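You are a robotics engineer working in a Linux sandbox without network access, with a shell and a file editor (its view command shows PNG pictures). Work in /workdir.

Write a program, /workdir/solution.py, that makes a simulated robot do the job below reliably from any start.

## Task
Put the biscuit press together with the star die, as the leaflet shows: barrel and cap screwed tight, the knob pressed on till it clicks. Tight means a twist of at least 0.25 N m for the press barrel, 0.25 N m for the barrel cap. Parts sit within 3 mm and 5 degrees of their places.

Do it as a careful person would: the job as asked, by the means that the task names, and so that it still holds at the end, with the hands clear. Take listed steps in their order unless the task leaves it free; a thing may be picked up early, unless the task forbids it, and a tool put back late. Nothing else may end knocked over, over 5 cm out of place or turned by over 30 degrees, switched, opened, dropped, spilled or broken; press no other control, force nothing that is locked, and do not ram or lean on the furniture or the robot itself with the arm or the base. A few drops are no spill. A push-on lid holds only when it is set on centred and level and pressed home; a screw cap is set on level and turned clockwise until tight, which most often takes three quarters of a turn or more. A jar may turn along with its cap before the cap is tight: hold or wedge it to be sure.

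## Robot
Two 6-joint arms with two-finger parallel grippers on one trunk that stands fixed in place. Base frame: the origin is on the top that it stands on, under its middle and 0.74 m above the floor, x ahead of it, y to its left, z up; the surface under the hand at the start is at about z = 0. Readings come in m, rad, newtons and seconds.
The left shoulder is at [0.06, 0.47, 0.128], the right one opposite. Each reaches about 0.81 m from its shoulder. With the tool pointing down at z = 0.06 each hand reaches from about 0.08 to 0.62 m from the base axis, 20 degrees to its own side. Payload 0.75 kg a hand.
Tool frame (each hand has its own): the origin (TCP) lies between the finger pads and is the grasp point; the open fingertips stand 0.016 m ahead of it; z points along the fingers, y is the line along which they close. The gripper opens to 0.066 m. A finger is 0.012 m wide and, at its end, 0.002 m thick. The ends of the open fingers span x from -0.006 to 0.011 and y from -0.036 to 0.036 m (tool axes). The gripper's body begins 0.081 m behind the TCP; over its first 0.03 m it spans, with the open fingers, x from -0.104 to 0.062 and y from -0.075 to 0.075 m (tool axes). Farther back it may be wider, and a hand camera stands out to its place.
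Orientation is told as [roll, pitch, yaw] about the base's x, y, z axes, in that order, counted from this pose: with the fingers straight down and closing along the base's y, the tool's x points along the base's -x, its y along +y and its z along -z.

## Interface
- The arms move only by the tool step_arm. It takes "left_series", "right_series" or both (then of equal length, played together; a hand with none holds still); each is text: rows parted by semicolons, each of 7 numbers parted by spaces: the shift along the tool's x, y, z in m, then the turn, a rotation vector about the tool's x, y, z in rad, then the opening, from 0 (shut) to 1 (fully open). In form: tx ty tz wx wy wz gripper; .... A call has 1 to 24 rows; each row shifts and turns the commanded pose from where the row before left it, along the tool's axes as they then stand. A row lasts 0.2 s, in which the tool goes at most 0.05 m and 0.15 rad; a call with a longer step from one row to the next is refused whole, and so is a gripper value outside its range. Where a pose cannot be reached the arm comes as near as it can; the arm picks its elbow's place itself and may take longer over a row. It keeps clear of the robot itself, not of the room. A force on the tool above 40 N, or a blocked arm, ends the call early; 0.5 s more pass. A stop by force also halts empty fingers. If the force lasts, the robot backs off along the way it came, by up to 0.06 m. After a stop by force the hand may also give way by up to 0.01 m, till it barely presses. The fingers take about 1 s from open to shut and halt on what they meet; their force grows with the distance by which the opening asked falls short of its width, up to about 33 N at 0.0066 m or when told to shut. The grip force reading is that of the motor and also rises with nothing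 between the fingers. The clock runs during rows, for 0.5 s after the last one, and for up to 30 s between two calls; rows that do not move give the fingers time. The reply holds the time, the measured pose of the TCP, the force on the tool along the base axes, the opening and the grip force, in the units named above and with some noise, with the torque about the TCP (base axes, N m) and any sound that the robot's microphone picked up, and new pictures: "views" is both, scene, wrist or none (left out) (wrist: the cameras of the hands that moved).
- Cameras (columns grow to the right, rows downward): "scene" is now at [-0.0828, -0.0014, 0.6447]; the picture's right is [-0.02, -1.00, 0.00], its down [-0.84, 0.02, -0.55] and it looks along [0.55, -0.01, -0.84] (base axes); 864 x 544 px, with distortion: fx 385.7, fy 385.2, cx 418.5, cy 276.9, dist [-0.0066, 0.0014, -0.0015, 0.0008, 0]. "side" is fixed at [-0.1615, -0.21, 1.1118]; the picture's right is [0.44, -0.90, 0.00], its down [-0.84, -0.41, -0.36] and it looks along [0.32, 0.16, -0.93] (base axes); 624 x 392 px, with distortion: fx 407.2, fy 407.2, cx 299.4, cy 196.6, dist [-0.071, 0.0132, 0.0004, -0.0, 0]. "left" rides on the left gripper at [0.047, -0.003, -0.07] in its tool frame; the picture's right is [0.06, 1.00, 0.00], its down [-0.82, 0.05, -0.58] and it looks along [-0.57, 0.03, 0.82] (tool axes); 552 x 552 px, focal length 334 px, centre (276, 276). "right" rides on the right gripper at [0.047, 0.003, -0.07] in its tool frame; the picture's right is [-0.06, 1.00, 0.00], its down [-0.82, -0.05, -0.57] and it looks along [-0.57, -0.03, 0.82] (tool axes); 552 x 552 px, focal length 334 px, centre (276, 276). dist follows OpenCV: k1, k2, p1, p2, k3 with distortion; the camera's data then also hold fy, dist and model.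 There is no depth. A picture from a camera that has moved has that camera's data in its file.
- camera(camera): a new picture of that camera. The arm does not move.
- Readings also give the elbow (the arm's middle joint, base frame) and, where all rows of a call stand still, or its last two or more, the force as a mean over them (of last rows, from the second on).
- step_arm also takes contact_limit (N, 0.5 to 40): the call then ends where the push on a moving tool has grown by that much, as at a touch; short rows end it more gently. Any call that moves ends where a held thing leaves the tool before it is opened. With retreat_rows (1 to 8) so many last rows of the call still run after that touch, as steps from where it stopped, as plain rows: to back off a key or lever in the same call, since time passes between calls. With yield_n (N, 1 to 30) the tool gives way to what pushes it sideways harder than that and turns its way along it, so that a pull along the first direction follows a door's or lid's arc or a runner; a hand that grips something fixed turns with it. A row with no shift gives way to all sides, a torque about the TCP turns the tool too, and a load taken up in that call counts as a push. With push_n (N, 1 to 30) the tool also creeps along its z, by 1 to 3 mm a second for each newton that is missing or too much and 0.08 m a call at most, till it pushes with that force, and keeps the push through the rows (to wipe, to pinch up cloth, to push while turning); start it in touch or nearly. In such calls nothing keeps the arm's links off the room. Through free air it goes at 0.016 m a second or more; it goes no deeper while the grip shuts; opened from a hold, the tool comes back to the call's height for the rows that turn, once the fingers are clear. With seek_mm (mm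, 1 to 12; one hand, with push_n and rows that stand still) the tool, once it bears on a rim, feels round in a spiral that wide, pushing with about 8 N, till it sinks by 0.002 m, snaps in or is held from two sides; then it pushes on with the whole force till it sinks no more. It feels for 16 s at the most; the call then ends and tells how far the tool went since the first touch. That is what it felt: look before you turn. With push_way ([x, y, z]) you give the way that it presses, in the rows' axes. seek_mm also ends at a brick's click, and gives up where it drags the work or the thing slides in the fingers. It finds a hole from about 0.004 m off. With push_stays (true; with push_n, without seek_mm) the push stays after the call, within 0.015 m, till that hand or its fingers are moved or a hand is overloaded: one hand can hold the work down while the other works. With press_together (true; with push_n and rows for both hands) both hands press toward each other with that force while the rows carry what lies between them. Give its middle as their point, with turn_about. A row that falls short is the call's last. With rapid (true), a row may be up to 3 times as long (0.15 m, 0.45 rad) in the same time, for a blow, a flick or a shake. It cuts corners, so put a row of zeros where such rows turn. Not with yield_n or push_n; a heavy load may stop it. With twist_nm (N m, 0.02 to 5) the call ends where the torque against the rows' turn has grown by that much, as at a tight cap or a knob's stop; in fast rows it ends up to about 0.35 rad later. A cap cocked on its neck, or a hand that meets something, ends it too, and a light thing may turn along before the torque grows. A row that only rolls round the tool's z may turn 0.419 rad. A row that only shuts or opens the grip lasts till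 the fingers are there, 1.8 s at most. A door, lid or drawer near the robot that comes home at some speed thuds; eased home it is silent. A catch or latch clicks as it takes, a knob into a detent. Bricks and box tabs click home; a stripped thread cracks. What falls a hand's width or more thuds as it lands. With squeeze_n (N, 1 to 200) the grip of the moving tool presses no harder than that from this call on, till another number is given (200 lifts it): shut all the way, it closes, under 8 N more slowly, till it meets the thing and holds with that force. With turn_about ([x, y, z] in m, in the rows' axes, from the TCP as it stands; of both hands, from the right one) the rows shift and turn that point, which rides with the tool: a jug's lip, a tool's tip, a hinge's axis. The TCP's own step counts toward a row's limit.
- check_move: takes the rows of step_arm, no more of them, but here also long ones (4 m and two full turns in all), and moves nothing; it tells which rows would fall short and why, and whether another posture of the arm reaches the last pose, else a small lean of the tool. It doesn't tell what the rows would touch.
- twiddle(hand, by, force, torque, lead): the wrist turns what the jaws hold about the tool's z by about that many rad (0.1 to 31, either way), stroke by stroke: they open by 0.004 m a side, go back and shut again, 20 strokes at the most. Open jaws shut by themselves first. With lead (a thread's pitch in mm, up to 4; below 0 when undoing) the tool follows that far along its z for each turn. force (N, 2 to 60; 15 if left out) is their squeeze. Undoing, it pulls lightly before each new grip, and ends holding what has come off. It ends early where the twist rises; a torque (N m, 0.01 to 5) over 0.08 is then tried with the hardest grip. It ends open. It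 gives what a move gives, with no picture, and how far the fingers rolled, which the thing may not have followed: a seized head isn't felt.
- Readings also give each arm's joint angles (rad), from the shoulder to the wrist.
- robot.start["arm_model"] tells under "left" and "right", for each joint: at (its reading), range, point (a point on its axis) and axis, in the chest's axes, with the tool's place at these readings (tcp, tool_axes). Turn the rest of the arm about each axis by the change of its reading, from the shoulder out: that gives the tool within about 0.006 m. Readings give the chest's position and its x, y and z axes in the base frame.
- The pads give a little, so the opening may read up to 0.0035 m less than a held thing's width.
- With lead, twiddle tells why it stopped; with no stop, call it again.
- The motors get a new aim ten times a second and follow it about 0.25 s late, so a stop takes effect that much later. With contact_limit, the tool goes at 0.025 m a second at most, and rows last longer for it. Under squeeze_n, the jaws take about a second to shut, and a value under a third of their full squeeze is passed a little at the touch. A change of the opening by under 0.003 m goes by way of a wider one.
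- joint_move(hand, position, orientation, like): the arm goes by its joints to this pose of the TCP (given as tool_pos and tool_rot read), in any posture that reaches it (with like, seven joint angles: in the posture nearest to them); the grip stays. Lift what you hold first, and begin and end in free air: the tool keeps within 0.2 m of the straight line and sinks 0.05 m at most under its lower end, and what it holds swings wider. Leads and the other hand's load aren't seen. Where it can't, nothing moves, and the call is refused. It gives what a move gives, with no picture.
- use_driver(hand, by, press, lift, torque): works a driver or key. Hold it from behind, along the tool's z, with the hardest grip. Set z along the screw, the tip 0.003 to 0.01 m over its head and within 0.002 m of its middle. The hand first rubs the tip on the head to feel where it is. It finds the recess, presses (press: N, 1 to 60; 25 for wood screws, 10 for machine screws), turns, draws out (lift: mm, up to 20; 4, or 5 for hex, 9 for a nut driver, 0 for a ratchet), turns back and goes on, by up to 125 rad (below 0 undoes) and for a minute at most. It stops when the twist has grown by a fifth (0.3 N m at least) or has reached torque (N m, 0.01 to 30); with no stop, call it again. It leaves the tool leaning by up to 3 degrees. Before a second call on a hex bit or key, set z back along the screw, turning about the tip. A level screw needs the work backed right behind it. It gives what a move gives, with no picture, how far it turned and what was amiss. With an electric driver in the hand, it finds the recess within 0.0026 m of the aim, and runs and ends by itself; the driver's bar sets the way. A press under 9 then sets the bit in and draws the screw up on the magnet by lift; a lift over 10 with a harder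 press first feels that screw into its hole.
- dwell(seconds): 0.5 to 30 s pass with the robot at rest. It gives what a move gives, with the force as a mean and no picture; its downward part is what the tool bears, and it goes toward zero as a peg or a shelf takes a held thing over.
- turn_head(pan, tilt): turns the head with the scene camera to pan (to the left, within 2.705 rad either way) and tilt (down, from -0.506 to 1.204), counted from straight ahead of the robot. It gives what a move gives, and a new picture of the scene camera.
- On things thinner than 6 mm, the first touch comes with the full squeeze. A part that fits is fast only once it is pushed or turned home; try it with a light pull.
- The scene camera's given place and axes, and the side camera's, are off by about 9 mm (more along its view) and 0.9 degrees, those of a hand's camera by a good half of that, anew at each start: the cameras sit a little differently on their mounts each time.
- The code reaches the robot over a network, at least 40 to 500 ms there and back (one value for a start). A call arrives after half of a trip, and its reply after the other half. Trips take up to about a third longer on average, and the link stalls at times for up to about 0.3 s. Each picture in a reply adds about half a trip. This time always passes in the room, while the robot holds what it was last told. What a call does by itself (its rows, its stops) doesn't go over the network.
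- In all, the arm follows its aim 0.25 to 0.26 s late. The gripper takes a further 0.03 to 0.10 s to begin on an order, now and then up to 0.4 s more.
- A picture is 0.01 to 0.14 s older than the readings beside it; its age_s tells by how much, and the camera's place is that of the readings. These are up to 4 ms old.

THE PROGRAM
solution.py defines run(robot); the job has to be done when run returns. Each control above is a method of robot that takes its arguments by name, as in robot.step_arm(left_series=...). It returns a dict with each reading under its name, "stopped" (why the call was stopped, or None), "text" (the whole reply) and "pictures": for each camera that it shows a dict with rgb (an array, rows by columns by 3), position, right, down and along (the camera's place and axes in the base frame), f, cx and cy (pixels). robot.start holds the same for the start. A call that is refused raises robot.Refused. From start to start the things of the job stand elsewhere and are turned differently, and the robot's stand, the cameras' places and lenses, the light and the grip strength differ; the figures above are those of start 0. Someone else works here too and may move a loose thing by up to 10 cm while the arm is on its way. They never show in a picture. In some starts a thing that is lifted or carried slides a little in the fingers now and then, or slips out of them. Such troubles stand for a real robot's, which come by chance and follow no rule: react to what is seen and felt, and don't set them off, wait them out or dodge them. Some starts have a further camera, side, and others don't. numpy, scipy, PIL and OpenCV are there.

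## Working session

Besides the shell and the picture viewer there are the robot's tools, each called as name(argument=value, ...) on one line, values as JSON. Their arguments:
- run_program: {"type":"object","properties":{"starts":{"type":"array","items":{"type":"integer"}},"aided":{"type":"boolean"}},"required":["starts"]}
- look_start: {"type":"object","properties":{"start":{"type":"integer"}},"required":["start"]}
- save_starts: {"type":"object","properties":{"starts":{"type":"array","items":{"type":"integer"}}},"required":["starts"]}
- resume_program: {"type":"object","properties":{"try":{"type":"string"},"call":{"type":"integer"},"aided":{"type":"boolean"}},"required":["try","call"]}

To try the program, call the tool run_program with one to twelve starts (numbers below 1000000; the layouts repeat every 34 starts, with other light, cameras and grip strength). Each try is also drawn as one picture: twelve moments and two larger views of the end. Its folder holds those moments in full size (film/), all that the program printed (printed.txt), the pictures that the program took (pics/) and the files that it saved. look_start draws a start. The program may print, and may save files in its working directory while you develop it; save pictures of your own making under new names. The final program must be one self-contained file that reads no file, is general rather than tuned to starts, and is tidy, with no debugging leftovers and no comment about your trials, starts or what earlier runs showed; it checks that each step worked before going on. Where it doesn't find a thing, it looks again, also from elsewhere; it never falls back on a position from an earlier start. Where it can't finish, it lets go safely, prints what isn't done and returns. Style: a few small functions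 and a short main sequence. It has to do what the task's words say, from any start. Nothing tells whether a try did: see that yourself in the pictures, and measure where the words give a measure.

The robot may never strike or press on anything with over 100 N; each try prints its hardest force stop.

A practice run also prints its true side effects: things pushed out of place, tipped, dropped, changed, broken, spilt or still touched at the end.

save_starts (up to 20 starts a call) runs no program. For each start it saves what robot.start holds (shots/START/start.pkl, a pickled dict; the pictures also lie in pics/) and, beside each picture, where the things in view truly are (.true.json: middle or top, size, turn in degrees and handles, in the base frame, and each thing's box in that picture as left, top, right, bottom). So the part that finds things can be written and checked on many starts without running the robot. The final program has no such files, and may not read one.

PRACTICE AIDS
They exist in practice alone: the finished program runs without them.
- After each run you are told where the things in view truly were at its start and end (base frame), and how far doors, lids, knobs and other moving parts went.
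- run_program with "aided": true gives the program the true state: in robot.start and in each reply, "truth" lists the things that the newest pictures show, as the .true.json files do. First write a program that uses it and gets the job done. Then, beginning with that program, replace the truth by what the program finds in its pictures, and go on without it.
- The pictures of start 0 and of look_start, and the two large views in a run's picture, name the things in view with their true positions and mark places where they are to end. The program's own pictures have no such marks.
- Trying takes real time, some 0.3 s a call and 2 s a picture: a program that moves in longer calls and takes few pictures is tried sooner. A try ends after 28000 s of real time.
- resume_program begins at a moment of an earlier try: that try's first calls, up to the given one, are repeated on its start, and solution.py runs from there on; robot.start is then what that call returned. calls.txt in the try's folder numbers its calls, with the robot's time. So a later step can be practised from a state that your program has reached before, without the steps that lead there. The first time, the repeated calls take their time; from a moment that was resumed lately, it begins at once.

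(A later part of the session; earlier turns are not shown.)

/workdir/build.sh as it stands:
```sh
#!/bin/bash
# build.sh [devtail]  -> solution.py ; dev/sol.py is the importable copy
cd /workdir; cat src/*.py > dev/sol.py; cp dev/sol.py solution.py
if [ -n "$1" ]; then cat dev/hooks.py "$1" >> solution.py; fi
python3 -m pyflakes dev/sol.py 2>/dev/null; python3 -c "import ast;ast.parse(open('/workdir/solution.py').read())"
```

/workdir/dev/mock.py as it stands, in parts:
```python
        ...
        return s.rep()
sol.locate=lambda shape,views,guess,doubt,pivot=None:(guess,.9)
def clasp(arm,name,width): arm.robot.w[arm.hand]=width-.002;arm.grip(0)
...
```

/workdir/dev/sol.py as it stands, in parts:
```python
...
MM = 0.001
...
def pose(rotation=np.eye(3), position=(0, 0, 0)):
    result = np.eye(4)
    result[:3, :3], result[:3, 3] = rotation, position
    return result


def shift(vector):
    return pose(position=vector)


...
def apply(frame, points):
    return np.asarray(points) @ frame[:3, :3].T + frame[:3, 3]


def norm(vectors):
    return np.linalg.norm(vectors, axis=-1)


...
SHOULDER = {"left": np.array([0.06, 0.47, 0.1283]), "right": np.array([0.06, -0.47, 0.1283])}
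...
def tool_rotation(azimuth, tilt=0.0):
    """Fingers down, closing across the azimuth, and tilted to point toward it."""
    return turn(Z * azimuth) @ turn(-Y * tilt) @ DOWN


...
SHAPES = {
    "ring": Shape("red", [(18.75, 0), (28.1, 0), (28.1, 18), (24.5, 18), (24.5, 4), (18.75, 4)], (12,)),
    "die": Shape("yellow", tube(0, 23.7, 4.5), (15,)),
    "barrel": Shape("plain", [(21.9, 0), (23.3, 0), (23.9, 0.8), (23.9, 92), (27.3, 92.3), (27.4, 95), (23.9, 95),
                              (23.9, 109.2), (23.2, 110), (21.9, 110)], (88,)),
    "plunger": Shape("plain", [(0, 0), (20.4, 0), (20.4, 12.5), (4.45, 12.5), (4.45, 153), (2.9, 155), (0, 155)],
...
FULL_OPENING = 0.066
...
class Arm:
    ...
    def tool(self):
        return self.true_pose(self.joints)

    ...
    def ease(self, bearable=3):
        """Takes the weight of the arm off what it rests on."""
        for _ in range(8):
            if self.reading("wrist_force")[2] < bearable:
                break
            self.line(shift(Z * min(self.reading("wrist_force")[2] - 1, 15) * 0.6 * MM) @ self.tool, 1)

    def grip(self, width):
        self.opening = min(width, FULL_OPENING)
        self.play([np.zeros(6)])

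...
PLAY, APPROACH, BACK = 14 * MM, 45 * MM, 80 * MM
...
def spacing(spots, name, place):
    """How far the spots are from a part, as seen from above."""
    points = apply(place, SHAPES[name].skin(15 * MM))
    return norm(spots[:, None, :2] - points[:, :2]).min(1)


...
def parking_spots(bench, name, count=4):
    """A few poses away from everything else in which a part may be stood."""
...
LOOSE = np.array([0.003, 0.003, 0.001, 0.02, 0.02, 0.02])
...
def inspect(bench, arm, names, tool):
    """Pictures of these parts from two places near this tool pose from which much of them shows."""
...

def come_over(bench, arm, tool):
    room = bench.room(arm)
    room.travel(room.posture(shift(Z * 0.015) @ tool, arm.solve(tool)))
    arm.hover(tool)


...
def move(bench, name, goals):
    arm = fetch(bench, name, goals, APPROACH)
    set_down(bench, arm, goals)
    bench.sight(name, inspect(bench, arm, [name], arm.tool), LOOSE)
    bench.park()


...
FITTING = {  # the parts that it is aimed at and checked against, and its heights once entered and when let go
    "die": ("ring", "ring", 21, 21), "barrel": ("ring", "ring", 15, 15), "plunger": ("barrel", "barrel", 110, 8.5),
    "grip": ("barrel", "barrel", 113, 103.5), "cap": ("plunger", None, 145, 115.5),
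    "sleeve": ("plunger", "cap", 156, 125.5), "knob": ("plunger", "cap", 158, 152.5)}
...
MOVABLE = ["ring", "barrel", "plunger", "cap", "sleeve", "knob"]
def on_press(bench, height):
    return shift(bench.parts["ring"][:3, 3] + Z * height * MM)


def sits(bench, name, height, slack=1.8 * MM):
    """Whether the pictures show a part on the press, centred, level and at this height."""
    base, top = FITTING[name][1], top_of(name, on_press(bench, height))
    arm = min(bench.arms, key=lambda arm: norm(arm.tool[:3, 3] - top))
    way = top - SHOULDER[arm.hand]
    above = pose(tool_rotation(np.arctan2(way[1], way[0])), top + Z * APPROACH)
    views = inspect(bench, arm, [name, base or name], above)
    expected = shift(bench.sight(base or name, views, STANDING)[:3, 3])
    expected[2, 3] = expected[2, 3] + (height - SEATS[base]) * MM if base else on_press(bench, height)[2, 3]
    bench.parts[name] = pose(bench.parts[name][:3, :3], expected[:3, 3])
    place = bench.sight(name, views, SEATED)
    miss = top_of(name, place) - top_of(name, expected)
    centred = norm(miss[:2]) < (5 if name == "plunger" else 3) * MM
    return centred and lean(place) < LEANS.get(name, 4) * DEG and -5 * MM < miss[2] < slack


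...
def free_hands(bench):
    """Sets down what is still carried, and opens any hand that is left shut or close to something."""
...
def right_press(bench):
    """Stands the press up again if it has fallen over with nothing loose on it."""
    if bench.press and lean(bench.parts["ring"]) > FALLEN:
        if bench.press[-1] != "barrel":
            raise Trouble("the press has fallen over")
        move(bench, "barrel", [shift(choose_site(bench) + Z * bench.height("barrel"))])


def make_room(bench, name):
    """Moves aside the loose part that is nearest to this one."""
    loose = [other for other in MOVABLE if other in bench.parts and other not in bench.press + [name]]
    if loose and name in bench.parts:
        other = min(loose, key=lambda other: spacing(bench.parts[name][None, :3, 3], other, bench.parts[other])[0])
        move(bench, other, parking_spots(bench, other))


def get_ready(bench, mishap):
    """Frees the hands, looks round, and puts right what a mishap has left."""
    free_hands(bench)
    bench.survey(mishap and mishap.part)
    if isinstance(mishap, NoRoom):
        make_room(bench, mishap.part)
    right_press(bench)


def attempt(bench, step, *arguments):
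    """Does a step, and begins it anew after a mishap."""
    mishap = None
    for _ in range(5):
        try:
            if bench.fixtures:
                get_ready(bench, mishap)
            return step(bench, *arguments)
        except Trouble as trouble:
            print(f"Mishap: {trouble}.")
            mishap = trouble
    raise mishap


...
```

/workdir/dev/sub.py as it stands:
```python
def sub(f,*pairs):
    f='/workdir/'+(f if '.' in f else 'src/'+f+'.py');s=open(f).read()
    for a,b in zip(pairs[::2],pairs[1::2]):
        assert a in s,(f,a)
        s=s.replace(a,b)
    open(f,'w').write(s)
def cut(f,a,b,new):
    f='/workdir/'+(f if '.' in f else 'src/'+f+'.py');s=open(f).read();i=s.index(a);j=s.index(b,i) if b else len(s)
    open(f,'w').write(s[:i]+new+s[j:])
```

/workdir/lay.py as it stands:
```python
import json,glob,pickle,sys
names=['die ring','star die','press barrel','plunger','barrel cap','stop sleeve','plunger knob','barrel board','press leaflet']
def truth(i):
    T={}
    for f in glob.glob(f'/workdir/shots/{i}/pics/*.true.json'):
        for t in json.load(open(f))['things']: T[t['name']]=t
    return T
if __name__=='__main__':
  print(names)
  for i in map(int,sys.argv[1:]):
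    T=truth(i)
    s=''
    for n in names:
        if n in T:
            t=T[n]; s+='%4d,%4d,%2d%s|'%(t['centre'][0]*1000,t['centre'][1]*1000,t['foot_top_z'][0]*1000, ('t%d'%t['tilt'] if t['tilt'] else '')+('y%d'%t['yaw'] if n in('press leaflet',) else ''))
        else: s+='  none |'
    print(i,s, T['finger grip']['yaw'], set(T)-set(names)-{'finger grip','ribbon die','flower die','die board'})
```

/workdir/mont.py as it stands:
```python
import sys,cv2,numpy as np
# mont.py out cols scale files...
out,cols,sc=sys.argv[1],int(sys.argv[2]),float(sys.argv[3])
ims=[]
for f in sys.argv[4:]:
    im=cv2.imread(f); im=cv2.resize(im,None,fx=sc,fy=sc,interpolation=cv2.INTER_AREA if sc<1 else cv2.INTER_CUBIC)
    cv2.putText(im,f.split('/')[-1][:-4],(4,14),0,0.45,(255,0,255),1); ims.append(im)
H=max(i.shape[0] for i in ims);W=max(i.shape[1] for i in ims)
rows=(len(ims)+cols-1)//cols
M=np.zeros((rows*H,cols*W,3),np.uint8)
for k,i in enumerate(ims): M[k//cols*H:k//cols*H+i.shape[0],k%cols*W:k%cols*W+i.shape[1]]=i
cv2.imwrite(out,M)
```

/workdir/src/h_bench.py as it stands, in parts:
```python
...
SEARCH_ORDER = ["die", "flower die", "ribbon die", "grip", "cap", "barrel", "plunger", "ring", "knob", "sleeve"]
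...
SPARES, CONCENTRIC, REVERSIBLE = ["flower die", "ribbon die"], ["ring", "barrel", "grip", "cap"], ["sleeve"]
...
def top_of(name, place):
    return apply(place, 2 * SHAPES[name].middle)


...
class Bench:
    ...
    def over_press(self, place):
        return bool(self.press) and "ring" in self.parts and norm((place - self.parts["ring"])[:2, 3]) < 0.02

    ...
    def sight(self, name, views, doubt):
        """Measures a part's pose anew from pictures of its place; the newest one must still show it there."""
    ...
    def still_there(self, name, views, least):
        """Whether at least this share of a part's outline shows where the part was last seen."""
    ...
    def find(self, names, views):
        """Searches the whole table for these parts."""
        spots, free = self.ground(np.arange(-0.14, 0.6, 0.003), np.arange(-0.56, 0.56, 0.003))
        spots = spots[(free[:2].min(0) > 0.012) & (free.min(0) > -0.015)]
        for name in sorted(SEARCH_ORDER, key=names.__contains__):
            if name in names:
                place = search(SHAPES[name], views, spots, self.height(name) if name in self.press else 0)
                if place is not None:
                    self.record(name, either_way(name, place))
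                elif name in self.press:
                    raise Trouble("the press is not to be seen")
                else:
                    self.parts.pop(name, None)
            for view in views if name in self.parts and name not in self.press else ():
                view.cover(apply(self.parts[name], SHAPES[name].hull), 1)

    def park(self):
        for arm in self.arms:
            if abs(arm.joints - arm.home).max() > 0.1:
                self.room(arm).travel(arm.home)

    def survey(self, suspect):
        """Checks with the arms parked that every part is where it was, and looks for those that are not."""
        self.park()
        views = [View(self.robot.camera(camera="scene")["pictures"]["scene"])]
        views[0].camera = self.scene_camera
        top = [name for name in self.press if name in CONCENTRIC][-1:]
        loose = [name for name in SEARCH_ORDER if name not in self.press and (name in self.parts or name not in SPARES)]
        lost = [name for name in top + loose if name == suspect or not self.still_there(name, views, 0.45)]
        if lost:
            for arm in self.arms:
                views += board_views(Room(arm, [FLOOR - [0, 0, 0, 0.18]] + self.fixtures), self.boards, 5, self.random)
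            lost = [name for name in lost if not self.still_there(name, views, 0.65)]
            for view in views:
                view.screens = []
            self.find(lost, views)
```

```bash
cd /workdir && python3 - <<'E'
import sys; sys.path.insert(0,'dev')
from sub import *
sub('j_moves','''def come_over(bench, arm, tool):''','''def look_down(bench, names, point):
    """Pictures of these parts that the nearer hand takes from above a point."""
    arm = min(bench.arms, key=lambda arm: norm(arm.tool[:3, 3] - point))
    way = point - SHOULDER[arm.hand]
    return inspect(bench, arm, names, pose(tool_rotation(np.arctan2(way[1], way[0])), point + Z * APPROACH))


def come_over(bench, arm, tool):''')
cut('k_steps','    base, top = FITTING[name][1]','    expected = shift(','''    base = FITTING[name][1]
    views = look_down(bench, [name, base or name], top_of(name, on_press(bench, height)))
''')
cut('k_steps','def make_room(','def attempt(','''def make_room(bench, name):
    """Looks closely at a part that could not be handled, and if it lies as was thought, moves its neighbour away."""
    middle = apply(bench.parts[name], SHAPES[name].middle)
    place = bench.sight(name, look_down(bench, [name], middle * [1, 1, 2]), LOOSE)
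    loose = [other for other in MOVABLE if other in bench.parts and other not in bench.press + [name]]
    if loose and norm(apply(place, SHAPES[name].middle) - middle) < 2.5 * MM:
        other = min(loose, key=lambda other: spacing(middle[None], other, bench.parts[other])[0])
        move(bench, other, parking_spots(bench, other))
    bench.park()


def get_ready(bench, mishap):
    """Frees the hands, looks round, and puts right what a mishap has left."""
    free_hands(bench)
    part, cramped = mishap and mishap.part, isinstance(mishap, NoRoom)
    bench.survey(None if cramped else part)
    if cramped and part in bench.parts:
        make_room(bench, part)
    right_press(bench)


''')
sub('k_steps','''    for _ in range(5):
        try:''','''    for _ in range(8):
        try:''')
cut('h_bench','        top = [name for name in self.press if name in CONCENTRIC]','        if lost:','''        top = [name for name in self.press if name in CONCENTRIC][-1:]
        loose = [name for name in SEARCH_ORDER if name not in self.press
                 and (not self.over_press(self.parts[name]) if name in self.parts else name not in SPARES)]
        doubted = [suspect] if suspect and suspect not in self.press else []
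        lost = [name for name in top + loose + doubted if name == suspect or not self.still_there(name, views, 0.45)]
''')
sub('h_bench','np.arange(-0.14, 0.6, 0.003)','np.arange(-0.14, 0.68, 0.003)')
sub('dev/mock.py','sol.locate=','sol.fit=lambda shape,views,guess,*a,**k:(guess,.9)\nsol.locate=')
E
sed -n '/def survey/,$p' src/h_bench.py
```

```text
    def survey(self, suspect):
        """Checks with the arms parked that every part is where it was, and looks for those that are not."""
        self.park()
        views = [View(self.robot.camera(camera="scene")["pictures"]["scene"])]
        views[0].camera = self.scene_camera
        top = [name for name in self.press if name in CONCENTRIC][-1:]
        loose = [name for name in SEARCH_ORDER if name not in self.press
                 and (not self.over_press(self.parts[name]) if name in self.parts else name not in SPARES)]
        doubted = [suspect] if suspect and suspect not in self.press else []
        lost = [name for name in top + loose + doubted if name == suspect or not self.still_there(name, views, 0.45)]
        if lost:
            for arm in self.arms:
                views += board_views(Room(arm, [FLOOR - [0, 0, 0, 0.18]] + self.fixtures), self.boards, 5, self.random)
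            lost = [name for name in lost if not self.still_there(name, views, 0.65)]
            for view in views:
                view.screens = []
            self.find(lost, views)
```

```bash
cd /workdir && python3 - <<'E'
import sys; sys.path.insert(0,'dev')
from sub import *
cut('h_bench','        top = [name for name in self.press if name in CONCENTRIC]','        if lost:','''        top = [name for name in self.press if name in CONCENTRIC][-1:]
        loose = [name for name in SEARCH_ORDER if name not in self.press and (name in self.parts or name not in SPARES)]
        lodged = [name for name in loose if name in self.parts and self.over_press(self.parts[name])]
        lost = [name for name in top + loose
                if name == suspect or not (name in lodged or self.still_there(name, views, 0.45))]
''')
sub('h_bench','"""Checks with the arms parked that every part is where it was, and looks for those that are not."""',
'''"""Checks with the arms parked that every part is where it was, and looks for those that are not.

        A part that was let go over the press is left to the closer check of its own step.
        """''')
E
./build.sh; export OMP_NUM_THREADS=1; (python3 dev/mock.py 28 | cut -c1-600 &) ; python3 dev/mock.py 25 | cut -c1-600; sleep 20
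python3 mont.py v/a.jpg 2 1 runs/049_start110/film/11_1280s.png runs/049_start111/film/11*.png; sed -n '/DROP grip/,$p' runs/049_start110/log.txt | grep -v 'measure\|route\|creep\|ease\|  grip ' | cut -c1-150 | head; sed -n '/DROP cap/,$p' runs/049_start111/log.txt | grep -v 'measure\|route\|creep\|ease\|  grip ' | cut -c1-150 | head -20
```

```text
28 site [140.  20.   0.] ring:r t0 c5 | [m15 n3 -5 29 come_over] | die:r t0 c11 | barrel:r t-30 c20 | TURN r | plunger:r t15 c107 | grip:r t0 c5 | cap:l t0 c56 | TURN l | sleeve:r t0 c13 | knob:l t15 c28 calls 678 pics 76 cpu 78
25 site [160.   0.   0.] Mishap: there is no room to handle the barrel.
ring:l t0 c68 | die:r t0 c16 | knob:l t15 c11 | barrel:l t-55 c15 | [m15 n3 -1 33 inspect] | TURN l | plunger:l t15 c131 | grip:r t0 c5 | cap:l t0 c7 | TURN l | sleeve:r t0 c55 | knob:l t15 c36 calls 715 pics 84 cpu 93
 547  824 !!!! DROP grip [141.9  -4.2 190.3] tilt [0.1 0.8] ['attempt', 'mount', 'put_on', 'enter', 'poise', 'come_over', 'hover', 'line', 'follow', '
 549  828 !!!! TROUBLE the held thing left the tool ['hover', 'line', 'follow', 'play']
 555  836    not there: grip 1
 605  904    not there: grip 11
 605  904    search grip [142.3  -0.8   7.7] tilt [ 0.8 -1.9]
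 605  904 !!!! FALSE FIND grip [0.148, -0.014, 0.115]
 616  932     sight barrel [139.8  -2.1   9.1] tilt [-0.2  0.1] moved [-0.3  0.   0.2] share 0.68 0.68 0.68 0.68
 616  932     sight grip [139.8  -2.  103.4] tilt [ 1.8 -1.9] moved [-0.   0.1 -0.7] share 0.38 0.38 0.37 0.37
 616  932 !!!! TROUBLE the grip is not where it was expected ['attempt', 'mount', 'sits', 'sight']
 674 1021    not there: grip 11
 731  919 !!!! DROP cap [169.2   2.2 215.6] tilt [-0.6  1.9] ['attempt', 'mount', 'put_on', 'enter', 'poise', 'come_over', 'hover', 'line', 'follow', 
 733  922 !!!! TROUBLE the held thing left the tool ['hover', 'line', 'follow', 'play']
 739  928    not there: cap 1
 787  982    not there: cap 11
 787  982    search cap [170.   57.5   0.9] tilt [-0.9  1.6]
 788  982   grasp cap left tilt 30 roll 1 q [-1.2  0.2  2.1 -0.7  0.4  1.3]
 796 1013     sight cap [170.2  56.8  -0.1] tilt [-0.9  0.4] moved [ 0.2 -0.9 -1.1] share 0.78 
 824 1046     sight barrel [169.5  -2.3   8.8] tilt [0.1 0. ] moved [-0.4  0.1  0.2] share 0.69 0.69 0.70 0.71
 824 1046     sight plunger [170.1  -0.5   8.1] tilt [-0.8  0.4] moved [-0.   2.6  0.1] share 0.82 
 839 1064     ERR cap [-0.4 -0.8  0.9] tool [-1.2  0.  -0.4] abs [ 4.7 -3.8 -0.5] [ 5.1 -3.  -1.5]
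 846 1086   ** step_arm ['the left tool went since the first touch: [-0.0051, 0.0047, -0.0012]']
 846 1086     SEEK moved [-4.9  4.1 -1.2] F [ 3.1 -5.2  9.1]
 860 1100     sight cap [164.3  -0.8 116.3] tilt [0. 0.] moved [-0.3 -0.3 -0.3] share 0.58 0.58 0.59 0.58
 860 1100     sight cap [164.3  -0.9 116.2] tilt [0.2 0.5] moved [-0.  -0.  -0.3] share 0.58 0.58 0.67 0.69
 860 1100    SITS cap True
 860 1100 STEP 7 screw the cap tight cpu 194
 861 1104 checkpoint call 861
 866 1110   worker left [0. 0. 0.] [ 0.   1.  -0.1]
 873 1120     beside barrel [169.    0.5   8.5] tilt [0. 0.] moved [ 4.7  1.4 -0.3] share 0.91 
 898 1144     sight cap [168.1   3.1 116.4] tilt [0.2 0.5] moved [3.8 4.  0.2] share 0.54 0.54 0.56 0.47
```

```bash
cd /workdir && python3 mont.py v/a.jpg 2 0.62 runs/049_start111/o0824_barrel*.jpg runs/049_start111/o0860_cap*.jpg runs/049_start111/o0873*.jpg runs/049_start111/o0898*.jpg runs/049_start110/o0616_grip*.jpg; awk '$1>=824' runs/049_start111/log.txt | cut -c1-170 | head -40
```

```text
 [ 342.6  216.5    1.2]]
 824 1046     measure cap [199.   -0.1 194.5] tilt [ 0.1 -1. ] moved [0.1 0.1 0.1] share 0.64 0.64 0.64 0.64
 824 1046     sight barrel [169.5  -2.3   8.8] tilt [0.1 0. ] moved [-0.4  0.1  0.2] share 0.69 0.69 0.70 0.71
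 824 1046     sight plunger [170.1  -0.5   8.1] tilt [-0.8  0.4] moved [-0.   2.6  0.1] share 0.82 
 830 1055     measure cap [167.7   0.3 180.5] tilt [ 0.1 -0.1] moved [ 0. -0.  0.] share 0.63 0.63 0.64 0.64
 839 1064     creep left left 0.2 miss [ 0.4 -0.2 -0.2] calls 9 F [ 0.7 -1.7  4.5] q [-1.2  0.2  1.6 -0.4  1.1  1.1]
 839 1064     ERR cap [-0.4 -0.8  0.9] tool [-1.2  0.  -0.4] abs [ 4.7 -3.8 -0.5] [ 5.1 -3.  -1.5]
 845 1069     creep left left 9.3 miss [ 0.3  1.7 -9.3] calls 6 F [ 2.  -3.1 14.4] q [-1.2  0.2  1.6 -0.4  1.   1.1]
 846 1086   ** step_arm ['the left tool went since the first touch: [-0.0051, 0.0047, -0.0012]']
 846 1086     SEEK moved [-4.9  4.1 -1.2] F [ 3.1 -5.2  9.1]
 848 1088     ease 9.1 -> 2.9 dz 0.3
 849 1088     grip left w 65.9 gf 0.1 moved [ 0.8  2.3 -1.4] F [-1.   1.5 -0.9]
 860 1100     sight cap [164.3  -0.8 116.3] tilt [0. 0.] moved [-0.3 -0.3 -0.3] share 0.58 0.58 0.59 0.58
 860 1100     sight cap [164.3  -0.9 116.2] tilt [0.2 0.5] moved [-0.  -0.  -0.3] share 0.58 0.58 0.67 0.69
 860 1100    SITS cap True
 860 1100 STEP 7 screw the cap tight cpu 194
 861 1104 checkpoint call 861
 866 1110   worker left [0. 0. 0.] [ 0.   1.  -0.1]
 873 1120     beside barrel [169.    0.5   8.5] tilt [0. 0.] moved [ 4.7  1.4 -0.3] share 0.91 
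 887 1132     creep right left 0.3 miss [-0.4  0.4  0.3] calls 14 F [-1.1 -6.   3.6] q [ 1.2  0.4  2.3 -0.5 -1.   0.1]
 888 1134     grip right w 46.8 gf 32.9 moved [-0.1  0.7 -1.1] F [-2.1 -5.8  3.4]
 898 1144     sight cap [168.1   3.1 116.4] tilt [0.2 0.5] moved [3.8 4.  0.2] share 0.54 0.54 0.56 0.47
 915 1161     creep left left -1.3 miss [0.4 0.4 1.3] calls 12 F [-0.4 -0.2  2.9] q [-1.4  0.4  1.3  0.1  1.4 -2.7]
 916 1162     grip left w 53.7 gf 33.2 moved [-1.6 -0.5 -0.8] F [ 0.  -0.9  5.7]
 917 1163     ease 5.7 -> 2.1 dz -0.1
 918 1165      j5 -2.40 Mz 0.05 other -0.01 F [ 0.4 -0.4  2.4] [168.1   4.5 134.7] w 53.6
 919 1171      j5 -1.02 Mz 0.01 other -0.02 F [-0.3  4.5 -1.5] [168.9   4.7 134. ] w 53.6
 920 1175   ** step_arm ['stopped in row 17 (left hand): the torque grew by the amount asked; the commanded pose is now the measured one']
 920 1175      j5 -0.09 Mz 0.00 other 0.01 F [ 1.1 -7.1  4.2] [171.5   4.4 134.2] w 53.6
 921 1176      j5 -0.07 Mz 0.12 other -0.12 F [ 0.1  2.1 -0.5] [171.5   4.4 134.3] w 53.6
 922 1176      j5 -0.04 Mz 0.14 other -0.09 F [-1.   1.6  1. ] [171.7   4.4 134.5] w 53.6
 923 1177      j5 -0.01 Mz 0.14 other -0.10 F [ 1.5 -1.8  2.8] [172.1   4.5 134.7] w 53.6
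 924 1178      j5 0.02 Mz 0.13 other -0.09 F [ 1.  -1.   2.4] [172.5   4.4 134.8] w 53.6
 925 1179      j5 0.05 Mz 0.17 other -0.08 F [ 2.2 -4.1  4.8] [173.    4.2 134.9] w 53.6
 926 1180      j5 0.08 Mz 0.18 other -0.13 F [ 2.2 -3.3  3.8] [173.4   4.  135. ] w 53.6
 927 1181      j5 0.11 Mz 0.13 other -0.11 F [ 1.7 -3.8  3.4] [173.5   3.9 135.1] w 53.6
 928 1182      j5 0.14 Mz 0.12 other -0.10 F [ 2.8 -3.7  4.1] [173.8   3.6 135.2] w 53.6
 929 1182      j5 0.17 Mz 0.01 other 0.01 F [0.  0.9 0.2] [173.7   3.8 135.3] w 53.6
 930 1183      j5 0.20 Mz 0.13 other -0.04 F [ 1.3 -3.4  2.6] [173.5   3.9 135.3] w 53.6
 931 1190      j5 1.57 Mz 0.20 other -0.18 F [-3.3  5.8  0.8] [168.    4.  135.9] w 53.9
```

View /workdir/v/a.jpg

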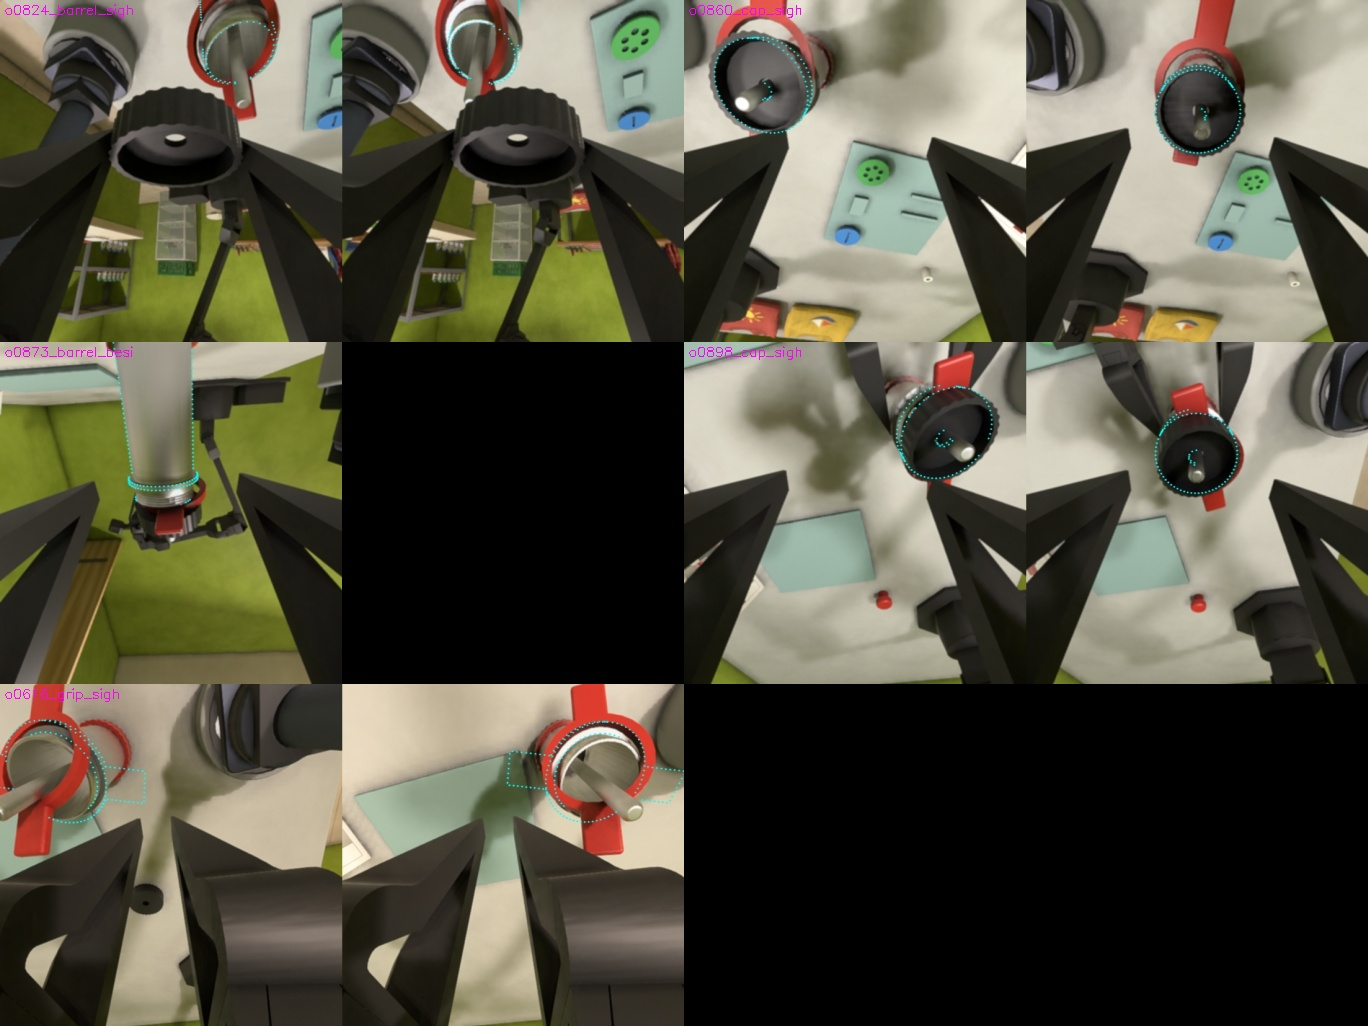

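```bash
cd /workdir && python3 - <<'E'
import sys; sys.path.insert(0,'dev')
from sub import *
sub('j_moves','''    way = point - SHOULDER[arm.hand]
    return inspect''','''    way = point - SHOULDER[arm.hand]
    arm.grip(FULL_OPENING)
    return inspect''')
E
./build.sh dev/none.py
```

```text
(no output)
```

run_program(starts=[113,114,116,117,118,119,120,127,130], aided=true)

```text
start 113: the program ran to its end; ended at 1683 s after 1068 calls; force stops 0; side effects: none; picture: runs/050_start113/film.png
truly, at the start (base frame, m): die ring middle [0.45, -0.269, 0.009], turned 163.0 degrees; star die middle [0.228, -0.235, 0.019], turned 90.0 degrees; plunger middle [0.359, 0.182, 0.086], turned 35.0 degrees; finger grip middle [0.338, -0.21, 0.019], turned -90.0 degrees; stop sleeve middle [0.039, -0.225, 0.012], turned -59.0 degrees; press barrel middle [0.216, -0.036, 0.055], turned 180.0 degrees; barrel cap middle [0.16, 0.18, 0.012], turned 45.0 degrees; plunger knob middle [0.152, -0.001, 0.015], turned -9.0 degrees; ribbon die middle [0.228, -0.31, 0.019], turned 90.0 degrees; die board middle [0.288, -0.235, 0.008], turned -90.0 degrees; barrel board middle [0.284, 0.16, 0.004], turned -92.0 degrees; flower die middle [0.228, -0.16, 0.019], turned 90.0 degrees; press leaflet middle [0.539, 0.065, 0.133], turned -100.0 degrees
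truly, at the end (base frame, m): die ring middle [0.252, 0.004, 0.009], turned -11.0 degrees; star die middle [0.253, 0.003, 0.006], turned 110.0 degrees; plunger middle [0.251, 0.004, 0.086], turned 38.0 degrees; finger grip middle [0.252, 0.005, 0.107], turned -93.0 degrees; stop sleeve middle [0.252, 0.004, 0.138], turned 87.0 degrees; press barrel middle [0.252, 0.004, 0.064], turned -120.0 degrees; barrel cap middle [0.252, 0.004, 0.118], turned -124.0 degrees; plunger knob middle [0.251, 0.004, 0.167], turned 36.0 degrees; ribbon die middle [0.228, -0.31, 0.019], turned 90.0 degrees; die board middle [0.288, -0.235, 0.008], turned -90.0 degrees; yellow t-shirt middle [0.25, -0.743, 0.011]; flower die middle [0.228, -0.16, 0.019], turned 90.0 degrees; barrel board middle [0.284, 0.16, 0.004], turned -92.0 degrees
The press is put together.

start 114: the program ran to its end; ended at 1349 s after 1141 calls; force stops 0; side effects: none; picture: runs/050_start114/film.png
truly, at the start (base frame, m): die ring middle [0.373, -0.101, 0.009], turned 160.0 degrees; star die middle [0.278, -0.285, 0.019], turned 90.0 degrees; plunger middle [0.194, 0.021, 0.078], turned 92.0 degrees; finger grip middle [0.388, -0.26, 0.019], turned -90.0 degrees; stop sleeve middle [0.467, -0.392, 0.012], turned 93.0 degrees; press barrel middle [0.278, 0.124, 0.063], turned 9.0 degrees; barrel cap middle [0.227, 0.261, 0.008], turned 36.0 degrees; plunger knob middle [0.171, -0.181, 0.015], turned -70.0 degrees; barrel board middle [0.338, 0.12, 0.004], turned -90.0 degrees; die board middle [0.338, -0.285, 0.008], turned -90.0 degrees; flower die middle [0.278, -0.21, 0.019], turned 90.0 degrees; ribbon die middle [0.278, -0.36, 0.019], turned 90.0 degrees; press leaflet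 middle [0.575, -0.048, 0.133], turned -84.0 degrees
truly, at the end (base frame, m): die ring middle [0.165, 0.004, 0.009], turned 0.0 degrees; star die middle [0.164, 0.003, 0.006], turned -38.0 degrees; plunger middle [0.166, 0.004, 0.086], turned -74.0 degrees; finger grip middle [0.165, 0.004, 0.107], turned -95.0 degrees; stop sleeve middle [0.166, 0.004, 0.138], turned 153.0 degrees; press barrel middle [0.165, 0.004, 0.064], turned 143.0 degrees; barrel cap middle [0.165, 0.004, 0.118], turned 58.0 degrees; plunger knob middle [0.166, 0.004, 0.167], turned -86.0 degrees; ribbon die middle [0.278, -0.36, 0.019], turned 90.0 degrees; die board middle [0.338, -0.285, 0.008], turned -90.0 degrees; flower die middle [0.278, -0.21, 0.019], turned 90.0 degrees; yellow t-shirt middle [0.3, -0.793, 0.011]
Mishap: the knob is not where it was expected.
The press is put together.

start 116: the program ran to its end; ended at 1297 s after 1076 calls; force stops 0; side effects: none; picture: runs/050_start116/film.png
truly, at the start (base frame, m): die ring middle [0.239, 0.034, 0.009], turned -119.0 degrees; star die middle [0.178, -0.185, 0.019], turned 90.0 degrees; plunger middle [0.074, 0.252, 0.078], turned 113.0 degrees; finger grip middle [0.288, -0.16, 0.019], turned -90.0 degrees; stop sleeve middle [0.362, -0.272, 0.009], turned -86.0 degrees; press barrel middle [0.298, 0.357, 0.025], turned -177.0 degrees; barrel cap middle [0.143, 0.037, 0.008], turned 107.0 degrees; plunger knob middle [0.094, 0.145, 0.015], turned -146.0 degrees; press leaflet middle [0.48, 0.031, 0.133], turned -89.0 degrees; barrel board middle [0.238, 0.211, 0.004], turned -86.0 degrees; flower die middle [0.178, -0.11, 0.019], turned 90.0 degrees; die board middle [0.238, -0.185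, 0.008], turned -90.0 degrees; ribbon die middle [0.178, -0.26, 0.019], turned 90.0 degrees
truly, at the end (base frame, m): die ring middle [0.254, -0.003, 0.009], turned -96.0 degrees; star die middle [0.254, -0.002, 0.006], turned 110.0 degrees; plunger middle [0.253, -0.003, 0.086], turned -175.0 degrees; finger grip middle [0.253, -0.004, 0.107], turned -93.0 degrees; stop sleeve middle [0.253, -0.003, 0.138], turned 174.0 degrees; press barrel middle [0.254, -0.003, 0.064], turned 151.0 degrees; barrel cap middle [0.254, -0.003, 0.118], turned -3.0 degrees; plunger knob middle [0.253, -0.003, 0.167], turned -41.0 degrees; ribbon die middle [0.178, -0.26, 0.019], turned 90.0 degrees; yellow t-shirt middle [0.2, -0.693, 0.011]; barrel board middle [0.238, 0.211, 0.004], turned -86.0 degrees; die board middle [0.238, -0.185, 0.008], turned -90.0 degrees
The press is put together.

start 117: the program ran to its end; ended at 1401 s after 1074 calls; force stops 0; side effects: none; picture: runs/050_start117/film.png
truly, at the start (base frame, m): die ring middle [0.359, 0.053, 0.009], turned 22.0 degrees; star die middle [0.228, -0.235, 0.019], turned 90.0 degrees; plunger middle [0.125, 0.088, 0.078], turned 154.0 degrees; finger grip middle [0.338, -0.21, 0.019], turned -90.0 degrees; stop sleeve middle [0.414, -0.297, 0.012], turned 4.0 degrees; press barrel middle [0.265, 0.319, 0.055], turned 62.0 degrees; barrel cap middle [0.201, -0.021, 0.008], turned 92.0 degrees; plunger knob middle [0.33, -0.025, 0.015], turned 138.0 degrees; barrel board middle [0.296, 0.198, 0.004], turned -89.0 degrees; press leaflet middle [0.533, -0.015, 0.133], turned -91.0 degrees; flower die middle [0.228, -0.16, 0.019], turned 90.0 degrees; die board middle [0.288, -0.235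, 0.008], turned -90.0 degrees; ribbon die middle [0.228, -0.31, 0.019], turned 90.0 degrees
truly, at the end (base frame, m): die ring middle [0.186, -0.003, 0.009], turned 46.0 degrees; star die middle [0.187, -0.004, 0.006], turned -52.0 degrees; plunger middle [0.186, -0.004, 0.086], turned -177.0 degrees; finger grip middle [0.186, -0.004, 0.107], turned -91.0 degrees; stop sleeve middle [0.186, -0.004, 0.138], turned 169.0 degrees; press barrel middle [0.186, -0.003, 0.064], turned 22.0 degrees; barrel cap middle [0.186, -0.003, 0.118], turned 148.0 degrees; plunger knob middle [0.186, -0.004, 0.167], turned 108.0 degrees; ribbon die middle [0.228, -0.31, 0.019], turned 90.0 degrees; die board middle [0.288, -0.235, 0.008], turned -90.0 degrees; yellow t-shirt middle [0.25, -0.743, 0.011]; barrel board middle [0.296, 0.198, 0.004], turned -89.0 degrees; flower die middle [0.228, -0.16, 0.019], turned 90.0 degrees
The press is put together.

start 118: the program ran to its end; ended at 1662 s after 1175 calls; force stops 0; side effects: none; picture: runs/050_start118/film.png
truly, at the start (base frame, m): die ring middle [0.296, -0.007, 0.009], turned -173.0 degrees; star die middle [0.228, -0.185, 0.019], turned 90.0 degrees; plunger middle [0.174, 0.002, 0.078], turned 143.0 degrees; finger grip middle [0.338, -0.16, 0.019], turned -90.0 degrees; stop sleeve middle [0.364, -0.332, 0.012], turned -142.0 degrees; press barrel middle [0.44, 0.365, 0.055], turned -18.0 degrees; barrel cap middle [0.082, 0.23, 0.008], turned -56.0 degrees; plunger knob middle [0.285, 0.103, 0.017], turned -158.0 degrees; barrel board middle [0.293, 0.215, 0.004], turned -87.0 degrees; press leaflet middle [0.545, 0.036, 0.133], turned -100.0 degrees; die board middle [0.288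, -0.185, 0.008], turned -90.0 degrees; flower die middle [0.228, -0.11, 0.019], turned 90.0 degrees; ribbon die middle [0.228, -0.26, 0.019], turned 90.0 degrees
truly, at the end (base frame, m): die ring middle [0.15, 0.003, 0.009], turned -175.0 degrees; star die middle [0.15, 0.003, 0.006], turned 45.0 degrees; plunger middle [0.15, 0.004, 0.086], turned -25.0 degrees; finger grip middle [0.15, 0.002, 0.107], turned -93.0 degrees; stop sleeve middle [0.15, 0.003, 0.138], turned 97.0 degrees; press barrel middle [0.15, 0.003, 0.064], turned 66.0 degrees; barrel cap middle [0.15, 0.003, 0.118], turned 13.0 degrees; plunger knob middle [0.15, 0.004, 0.167], turned -17.0 degrees; ribbon die middle [0.228, -0.26, 0.019], turned 90.0 degrees; yellow t-shirt middle [0.25, -0.693, 0.011]; barrel board middle [0.293, 0.215, 0.004], turned -87.0 degrees; die board middle [0.288, -0.185, 0.008], turned -90.0 degrees; red t-shirt middle [0.04, -0.693, 0.011]
The press is put together.

start 119: the program ran to its end; ended at 1329 s after 1037 calls; force stops 0; side effects: none; picture: runs/050_start119/film.png
truly, at the start (base frame, m): die ring middle [0.268, -0.024, 0.009], turned -149.0 degrees; star die middle [0.274, -0.286, 0.019], turned 94.0 degrees; plunger middle [0.387, -0.086, 0.078], turned 24.0 degrees; finger grip middle [0.382, -0.253, 0.019], turned -86.0 degrees; stop sleeve middle [0.311, -0.134, 0.012], turned -13.0 degrees; press barrel middle [0.366, 0.282, 0.055], turned 112.0 degrees; barrel cap middle [0.111, 0.153, 0.008], turned -103.0 degrees; plunger knob middle [0.393, 0.036, 0.023], turned -70.0 degrees; barrel board middle [0.338, 0.12, 0.004], turned -90.0 degrees; flower die middle [0.269, -0.211, 0.019], turned 94.0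 degrees; die board middle [0.334, -0.281, 0.008], turned -86.0 degrees; press leaflet middle [0.57, -0.022, 0.133], turned -89.0 degrees; ribbon die middle [0.28, -0.361, 0.019], turned 94.0 degrees
truly, at the end (base frame, m): die ring middle [0.167, 0.004, 0.009], turned 76.0 degrees; star die middle [0.167, 0.004, 0.006], turned -54.0 degrees; plunger middle [0.167, 0.004, 0.086], turned 60.0 degrees; finger grip middle [0.167, 0.003, 0.107], turned 82.0 degrees; stop sleeve middle [0.167, 0.004, 0.138], turned 0.0 degrees; press barrel middle [0.167, 0.004, 0.064], turned -148.0 degrees; barrel cap middle [0.167, 0.004, 0.118], turned -70.0 degrees; plunger knob middle [0.167, 0.004, 0.167], turned -100.0 degrees; ribbon die middle [0.28, -0.361, 0.019], turned 94.0 degrees; die board middle [0.334, -0.281, 0.008], turned -86.0 degrees; flower die middle [0.269, -0.211, 0.019], turned 94.0 degrees; yellow t-shirt middle [0.3, -0.793, 0.011]
The press is put together.

start 120: the program ran to its end; ended at 1584 s after 1082 calls; force stops 0; side effects: none; picture: runs/050_start120/film.png
truly, at the start (base frame, m): die ring middle [0.508, 0.268, 0.009], turned 121.0 degrees; star die middle [0.278, -0.285, 0.019], turned 90.0 degrees; plunger middle [0.143, 0.135, 0.078], turned -9.0 degrees; finger grip middle [0.388, -0.26, 0.019], turned -90.0 degrees; stop sleeve middle [0.165, -0.278, 0.012], turned -82.0 degrees; press barrel middle [0.205, -0.084, 0.055], turned -174.0 degrees; barrel cap middle [0.259, 0.278, 0.008], turned -43.0 degrees; plunger knob middle [0.293, -0.011, 0.015], turned 1.0 degrees; barrel board middle [0.338, 0.12, 0.004], turned -90.0 degrees; flower die middle [0.278, -0.21, 0.019], turned 90.0 degrees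; press leaflet middle [0.581, -0.056, 0.133], turned -89.0 degrees; die board middle [0.338, -0.285, 0.008], turned -90.0 degrees; ribbon die middle [0.278, -0.36, 0.019], turned 90.0 degrees
truly, at the end (base frame, m): die ring middle [0.157, -0.005, 0.009], turned 144.0 degrees; star die middle [0.157, -0.005, 0.006], turned -66.0 degrees; plunger middle [0.157, -0.005, 0.086], turned 17.0 degrees; finger grip middle [0.157, -0.005, 0.107], turned -94.0 degrees; stop sleeve middle [0.157, -0.005, 0.138], turned -65.0 degrees; press barrel middle [0.157, -0.005, 0.064], turned 144.0 degrees; barrel cap middle [0.157, -0.005, 0.118], turned -64.0 degrees; plunger knob middle [0.157, -0.005, 0.167], turned -88.0 degrees; ribbon die middle [0.278, -0.36, 0.019], turned 90.0 degrees; die board middle [0.338, -0.285, 0.008], turned -90.0 degrees; flower die middle [0.278, -0.21, 0.019], turned 90.0 degrees; yellow t-shirt middle [0.3, -0.793, 0.011]
The press is put together.

start 127: the program ran to its end; ended at 1306 s after 1027 calls; force stops 0; side effects: none; picture: runs/050_start127/film.png
truly, at the start (base frame, m): die ring middle [0.201, 0.064, 0.009], turned 74.0 degrees; star die middle [0.278, -0.185, 0.019], turned 90.0 degrees; plunger middle [0.348, 0.182, 0.086], turned 8.0 degrees; finger grip middle [0.388, -0.16, 0.019], turned -90.0 degrees; stop sleeve middle [0.512, -0.266, 0.012], turned 175.0 degrees; press barrel middle [0.476, 0.345, 0.026], turned 145.0 degrees; barrel cap middle [0.232, 0.267, 0.015], turned 124.0 degrees; plunger knob middle [0.437, 0.366, 0.015], turned 174.0 degrees; flower die middle [0.278, -0.11, 0.019], turned 90.0 degrees; die board middle [0.338, -0.185, 0.008], turned -90.0 degrees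; barrel board middle [0.338, 0.22, 0.004], turned -90.0 degrees; ribbon die middle [0.278, -0.26, 0.019], turned 90.0 degrees; press leaflet middle [0.592, 0.114, 0.133], turned -95.0 degrees
truly, at the end (base frame, m): die ring middle [0.161, -0.001, 0.009], turned 157.0 degrees; star die middle [0.161, -0.002, 0.006], turned -51.0 degrees; plunger middle [0.161, 0.0, 0.086], turned -38.0 degrees; finger grip middle [0.162, -0.001, 0.107], turned -100.0 degrees; stop sleeve middle [0.161, 0.0, 0.138], turned -97.0 degrees; press barrel middle [0.161, -0.001, 0.064], turned -143.0 degrees; barrel cap middle [0.161, -0.001, 0.118], turned -146.0 degrees; plunger knob middle [0.161, 0.0, 0.167], turned -172.0 degrees; ribbon die middle [0.278, -0.26, 0.019], turned 90.0 degrees; yellow t-shirt middle [0.3, -0.693, 0.011]; barrel board middle [0.336, 0.219, 0.004], turned -90.0 degrees; die board middle [0.338, -0.185, 0.008], turned -90.0 degrees; red t-shirt middle [0.09, -0.693, 0.011]
The press is put together.

start 130: the program ran to its end; ended at 1427 s after 1111 calls; force stops 0; side effects: none; picture: runs/050_start130/film.png
truly, at the start (base frame, m): die ring middle [0.32, -0.066, 0.009], turned 92.0 degrees; star die middle [0.228, -0.235, 0.019], turned 90.0 degrees; plunger middle [0.207, -0.072, 0.078], turned 152.0 degrees; finger grip middle [0.338, -0.21, 0.019], turned -90.0 degrees; stop sleeve middle [0.275, -0.206, 0.02], turned -179.0 degrees; press barrel middle [0.304, -0.01, 0.035], turned -102.0 degrees; barrel cap middle [0.101, 0.217, 0.008], turned -21.0 degrees; plunger knob middle [0.206, 0.33, 0.015], turned -43.0 degrees; flower die middle [0.228, -0.16, 0.019], turned 90.0 degrees; die board middle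 [0.288, -0.235, 0.008], turned -90.0 degrees; barrel board middle [0.288, 0.17, 0.004], turned -90.0 degrees; ribbon die middle [0.228, -0.31, 0.019], turned 90.0 degrees; press leaflet middle [0.535, -0.055, 0.133], turned -85.0 degrees
truly, at the end (base frame, m): die ring middle [0.138, 0.021, 0.009], turned -156.0 degrees; star die middle [0.137, 0.021, 0.006], turned -129.0 degrees; plunger middle [0.138, 0.021, 0.086], turned 150.0 degrees; finger grip middle [0.137, 0.02, 0.107], turned -93.0 degrees; stop sleeve middle [0.138, 0.021, 0.138], turned -87.0 degrees; press barrel middle [0.138, 0.021, 0.064], turned -93.0 degrees; barrel cap middle [0.138, 0.021, 0.118], turned -131.0 degrees; plunger knob middle [0.138, 0.021, 0.167], turned 152.0 degrees; ribbon die middle [0.228, -0.31, 0.019], turned 90.0 degrees; die board middle [0.288, -0.235, 0.008], turned -90.0 degrees; yellow t-shirt middle [0.25, -0.743, 0.011]; barrel board middle [0.288, 0.17, 0.004], turned -90.0 degrees; flower die middle [0.228, -0.16, 0.019], turned 90.0 degrees
Mishap: there is no room to handle the ring.
The press is put together.
```

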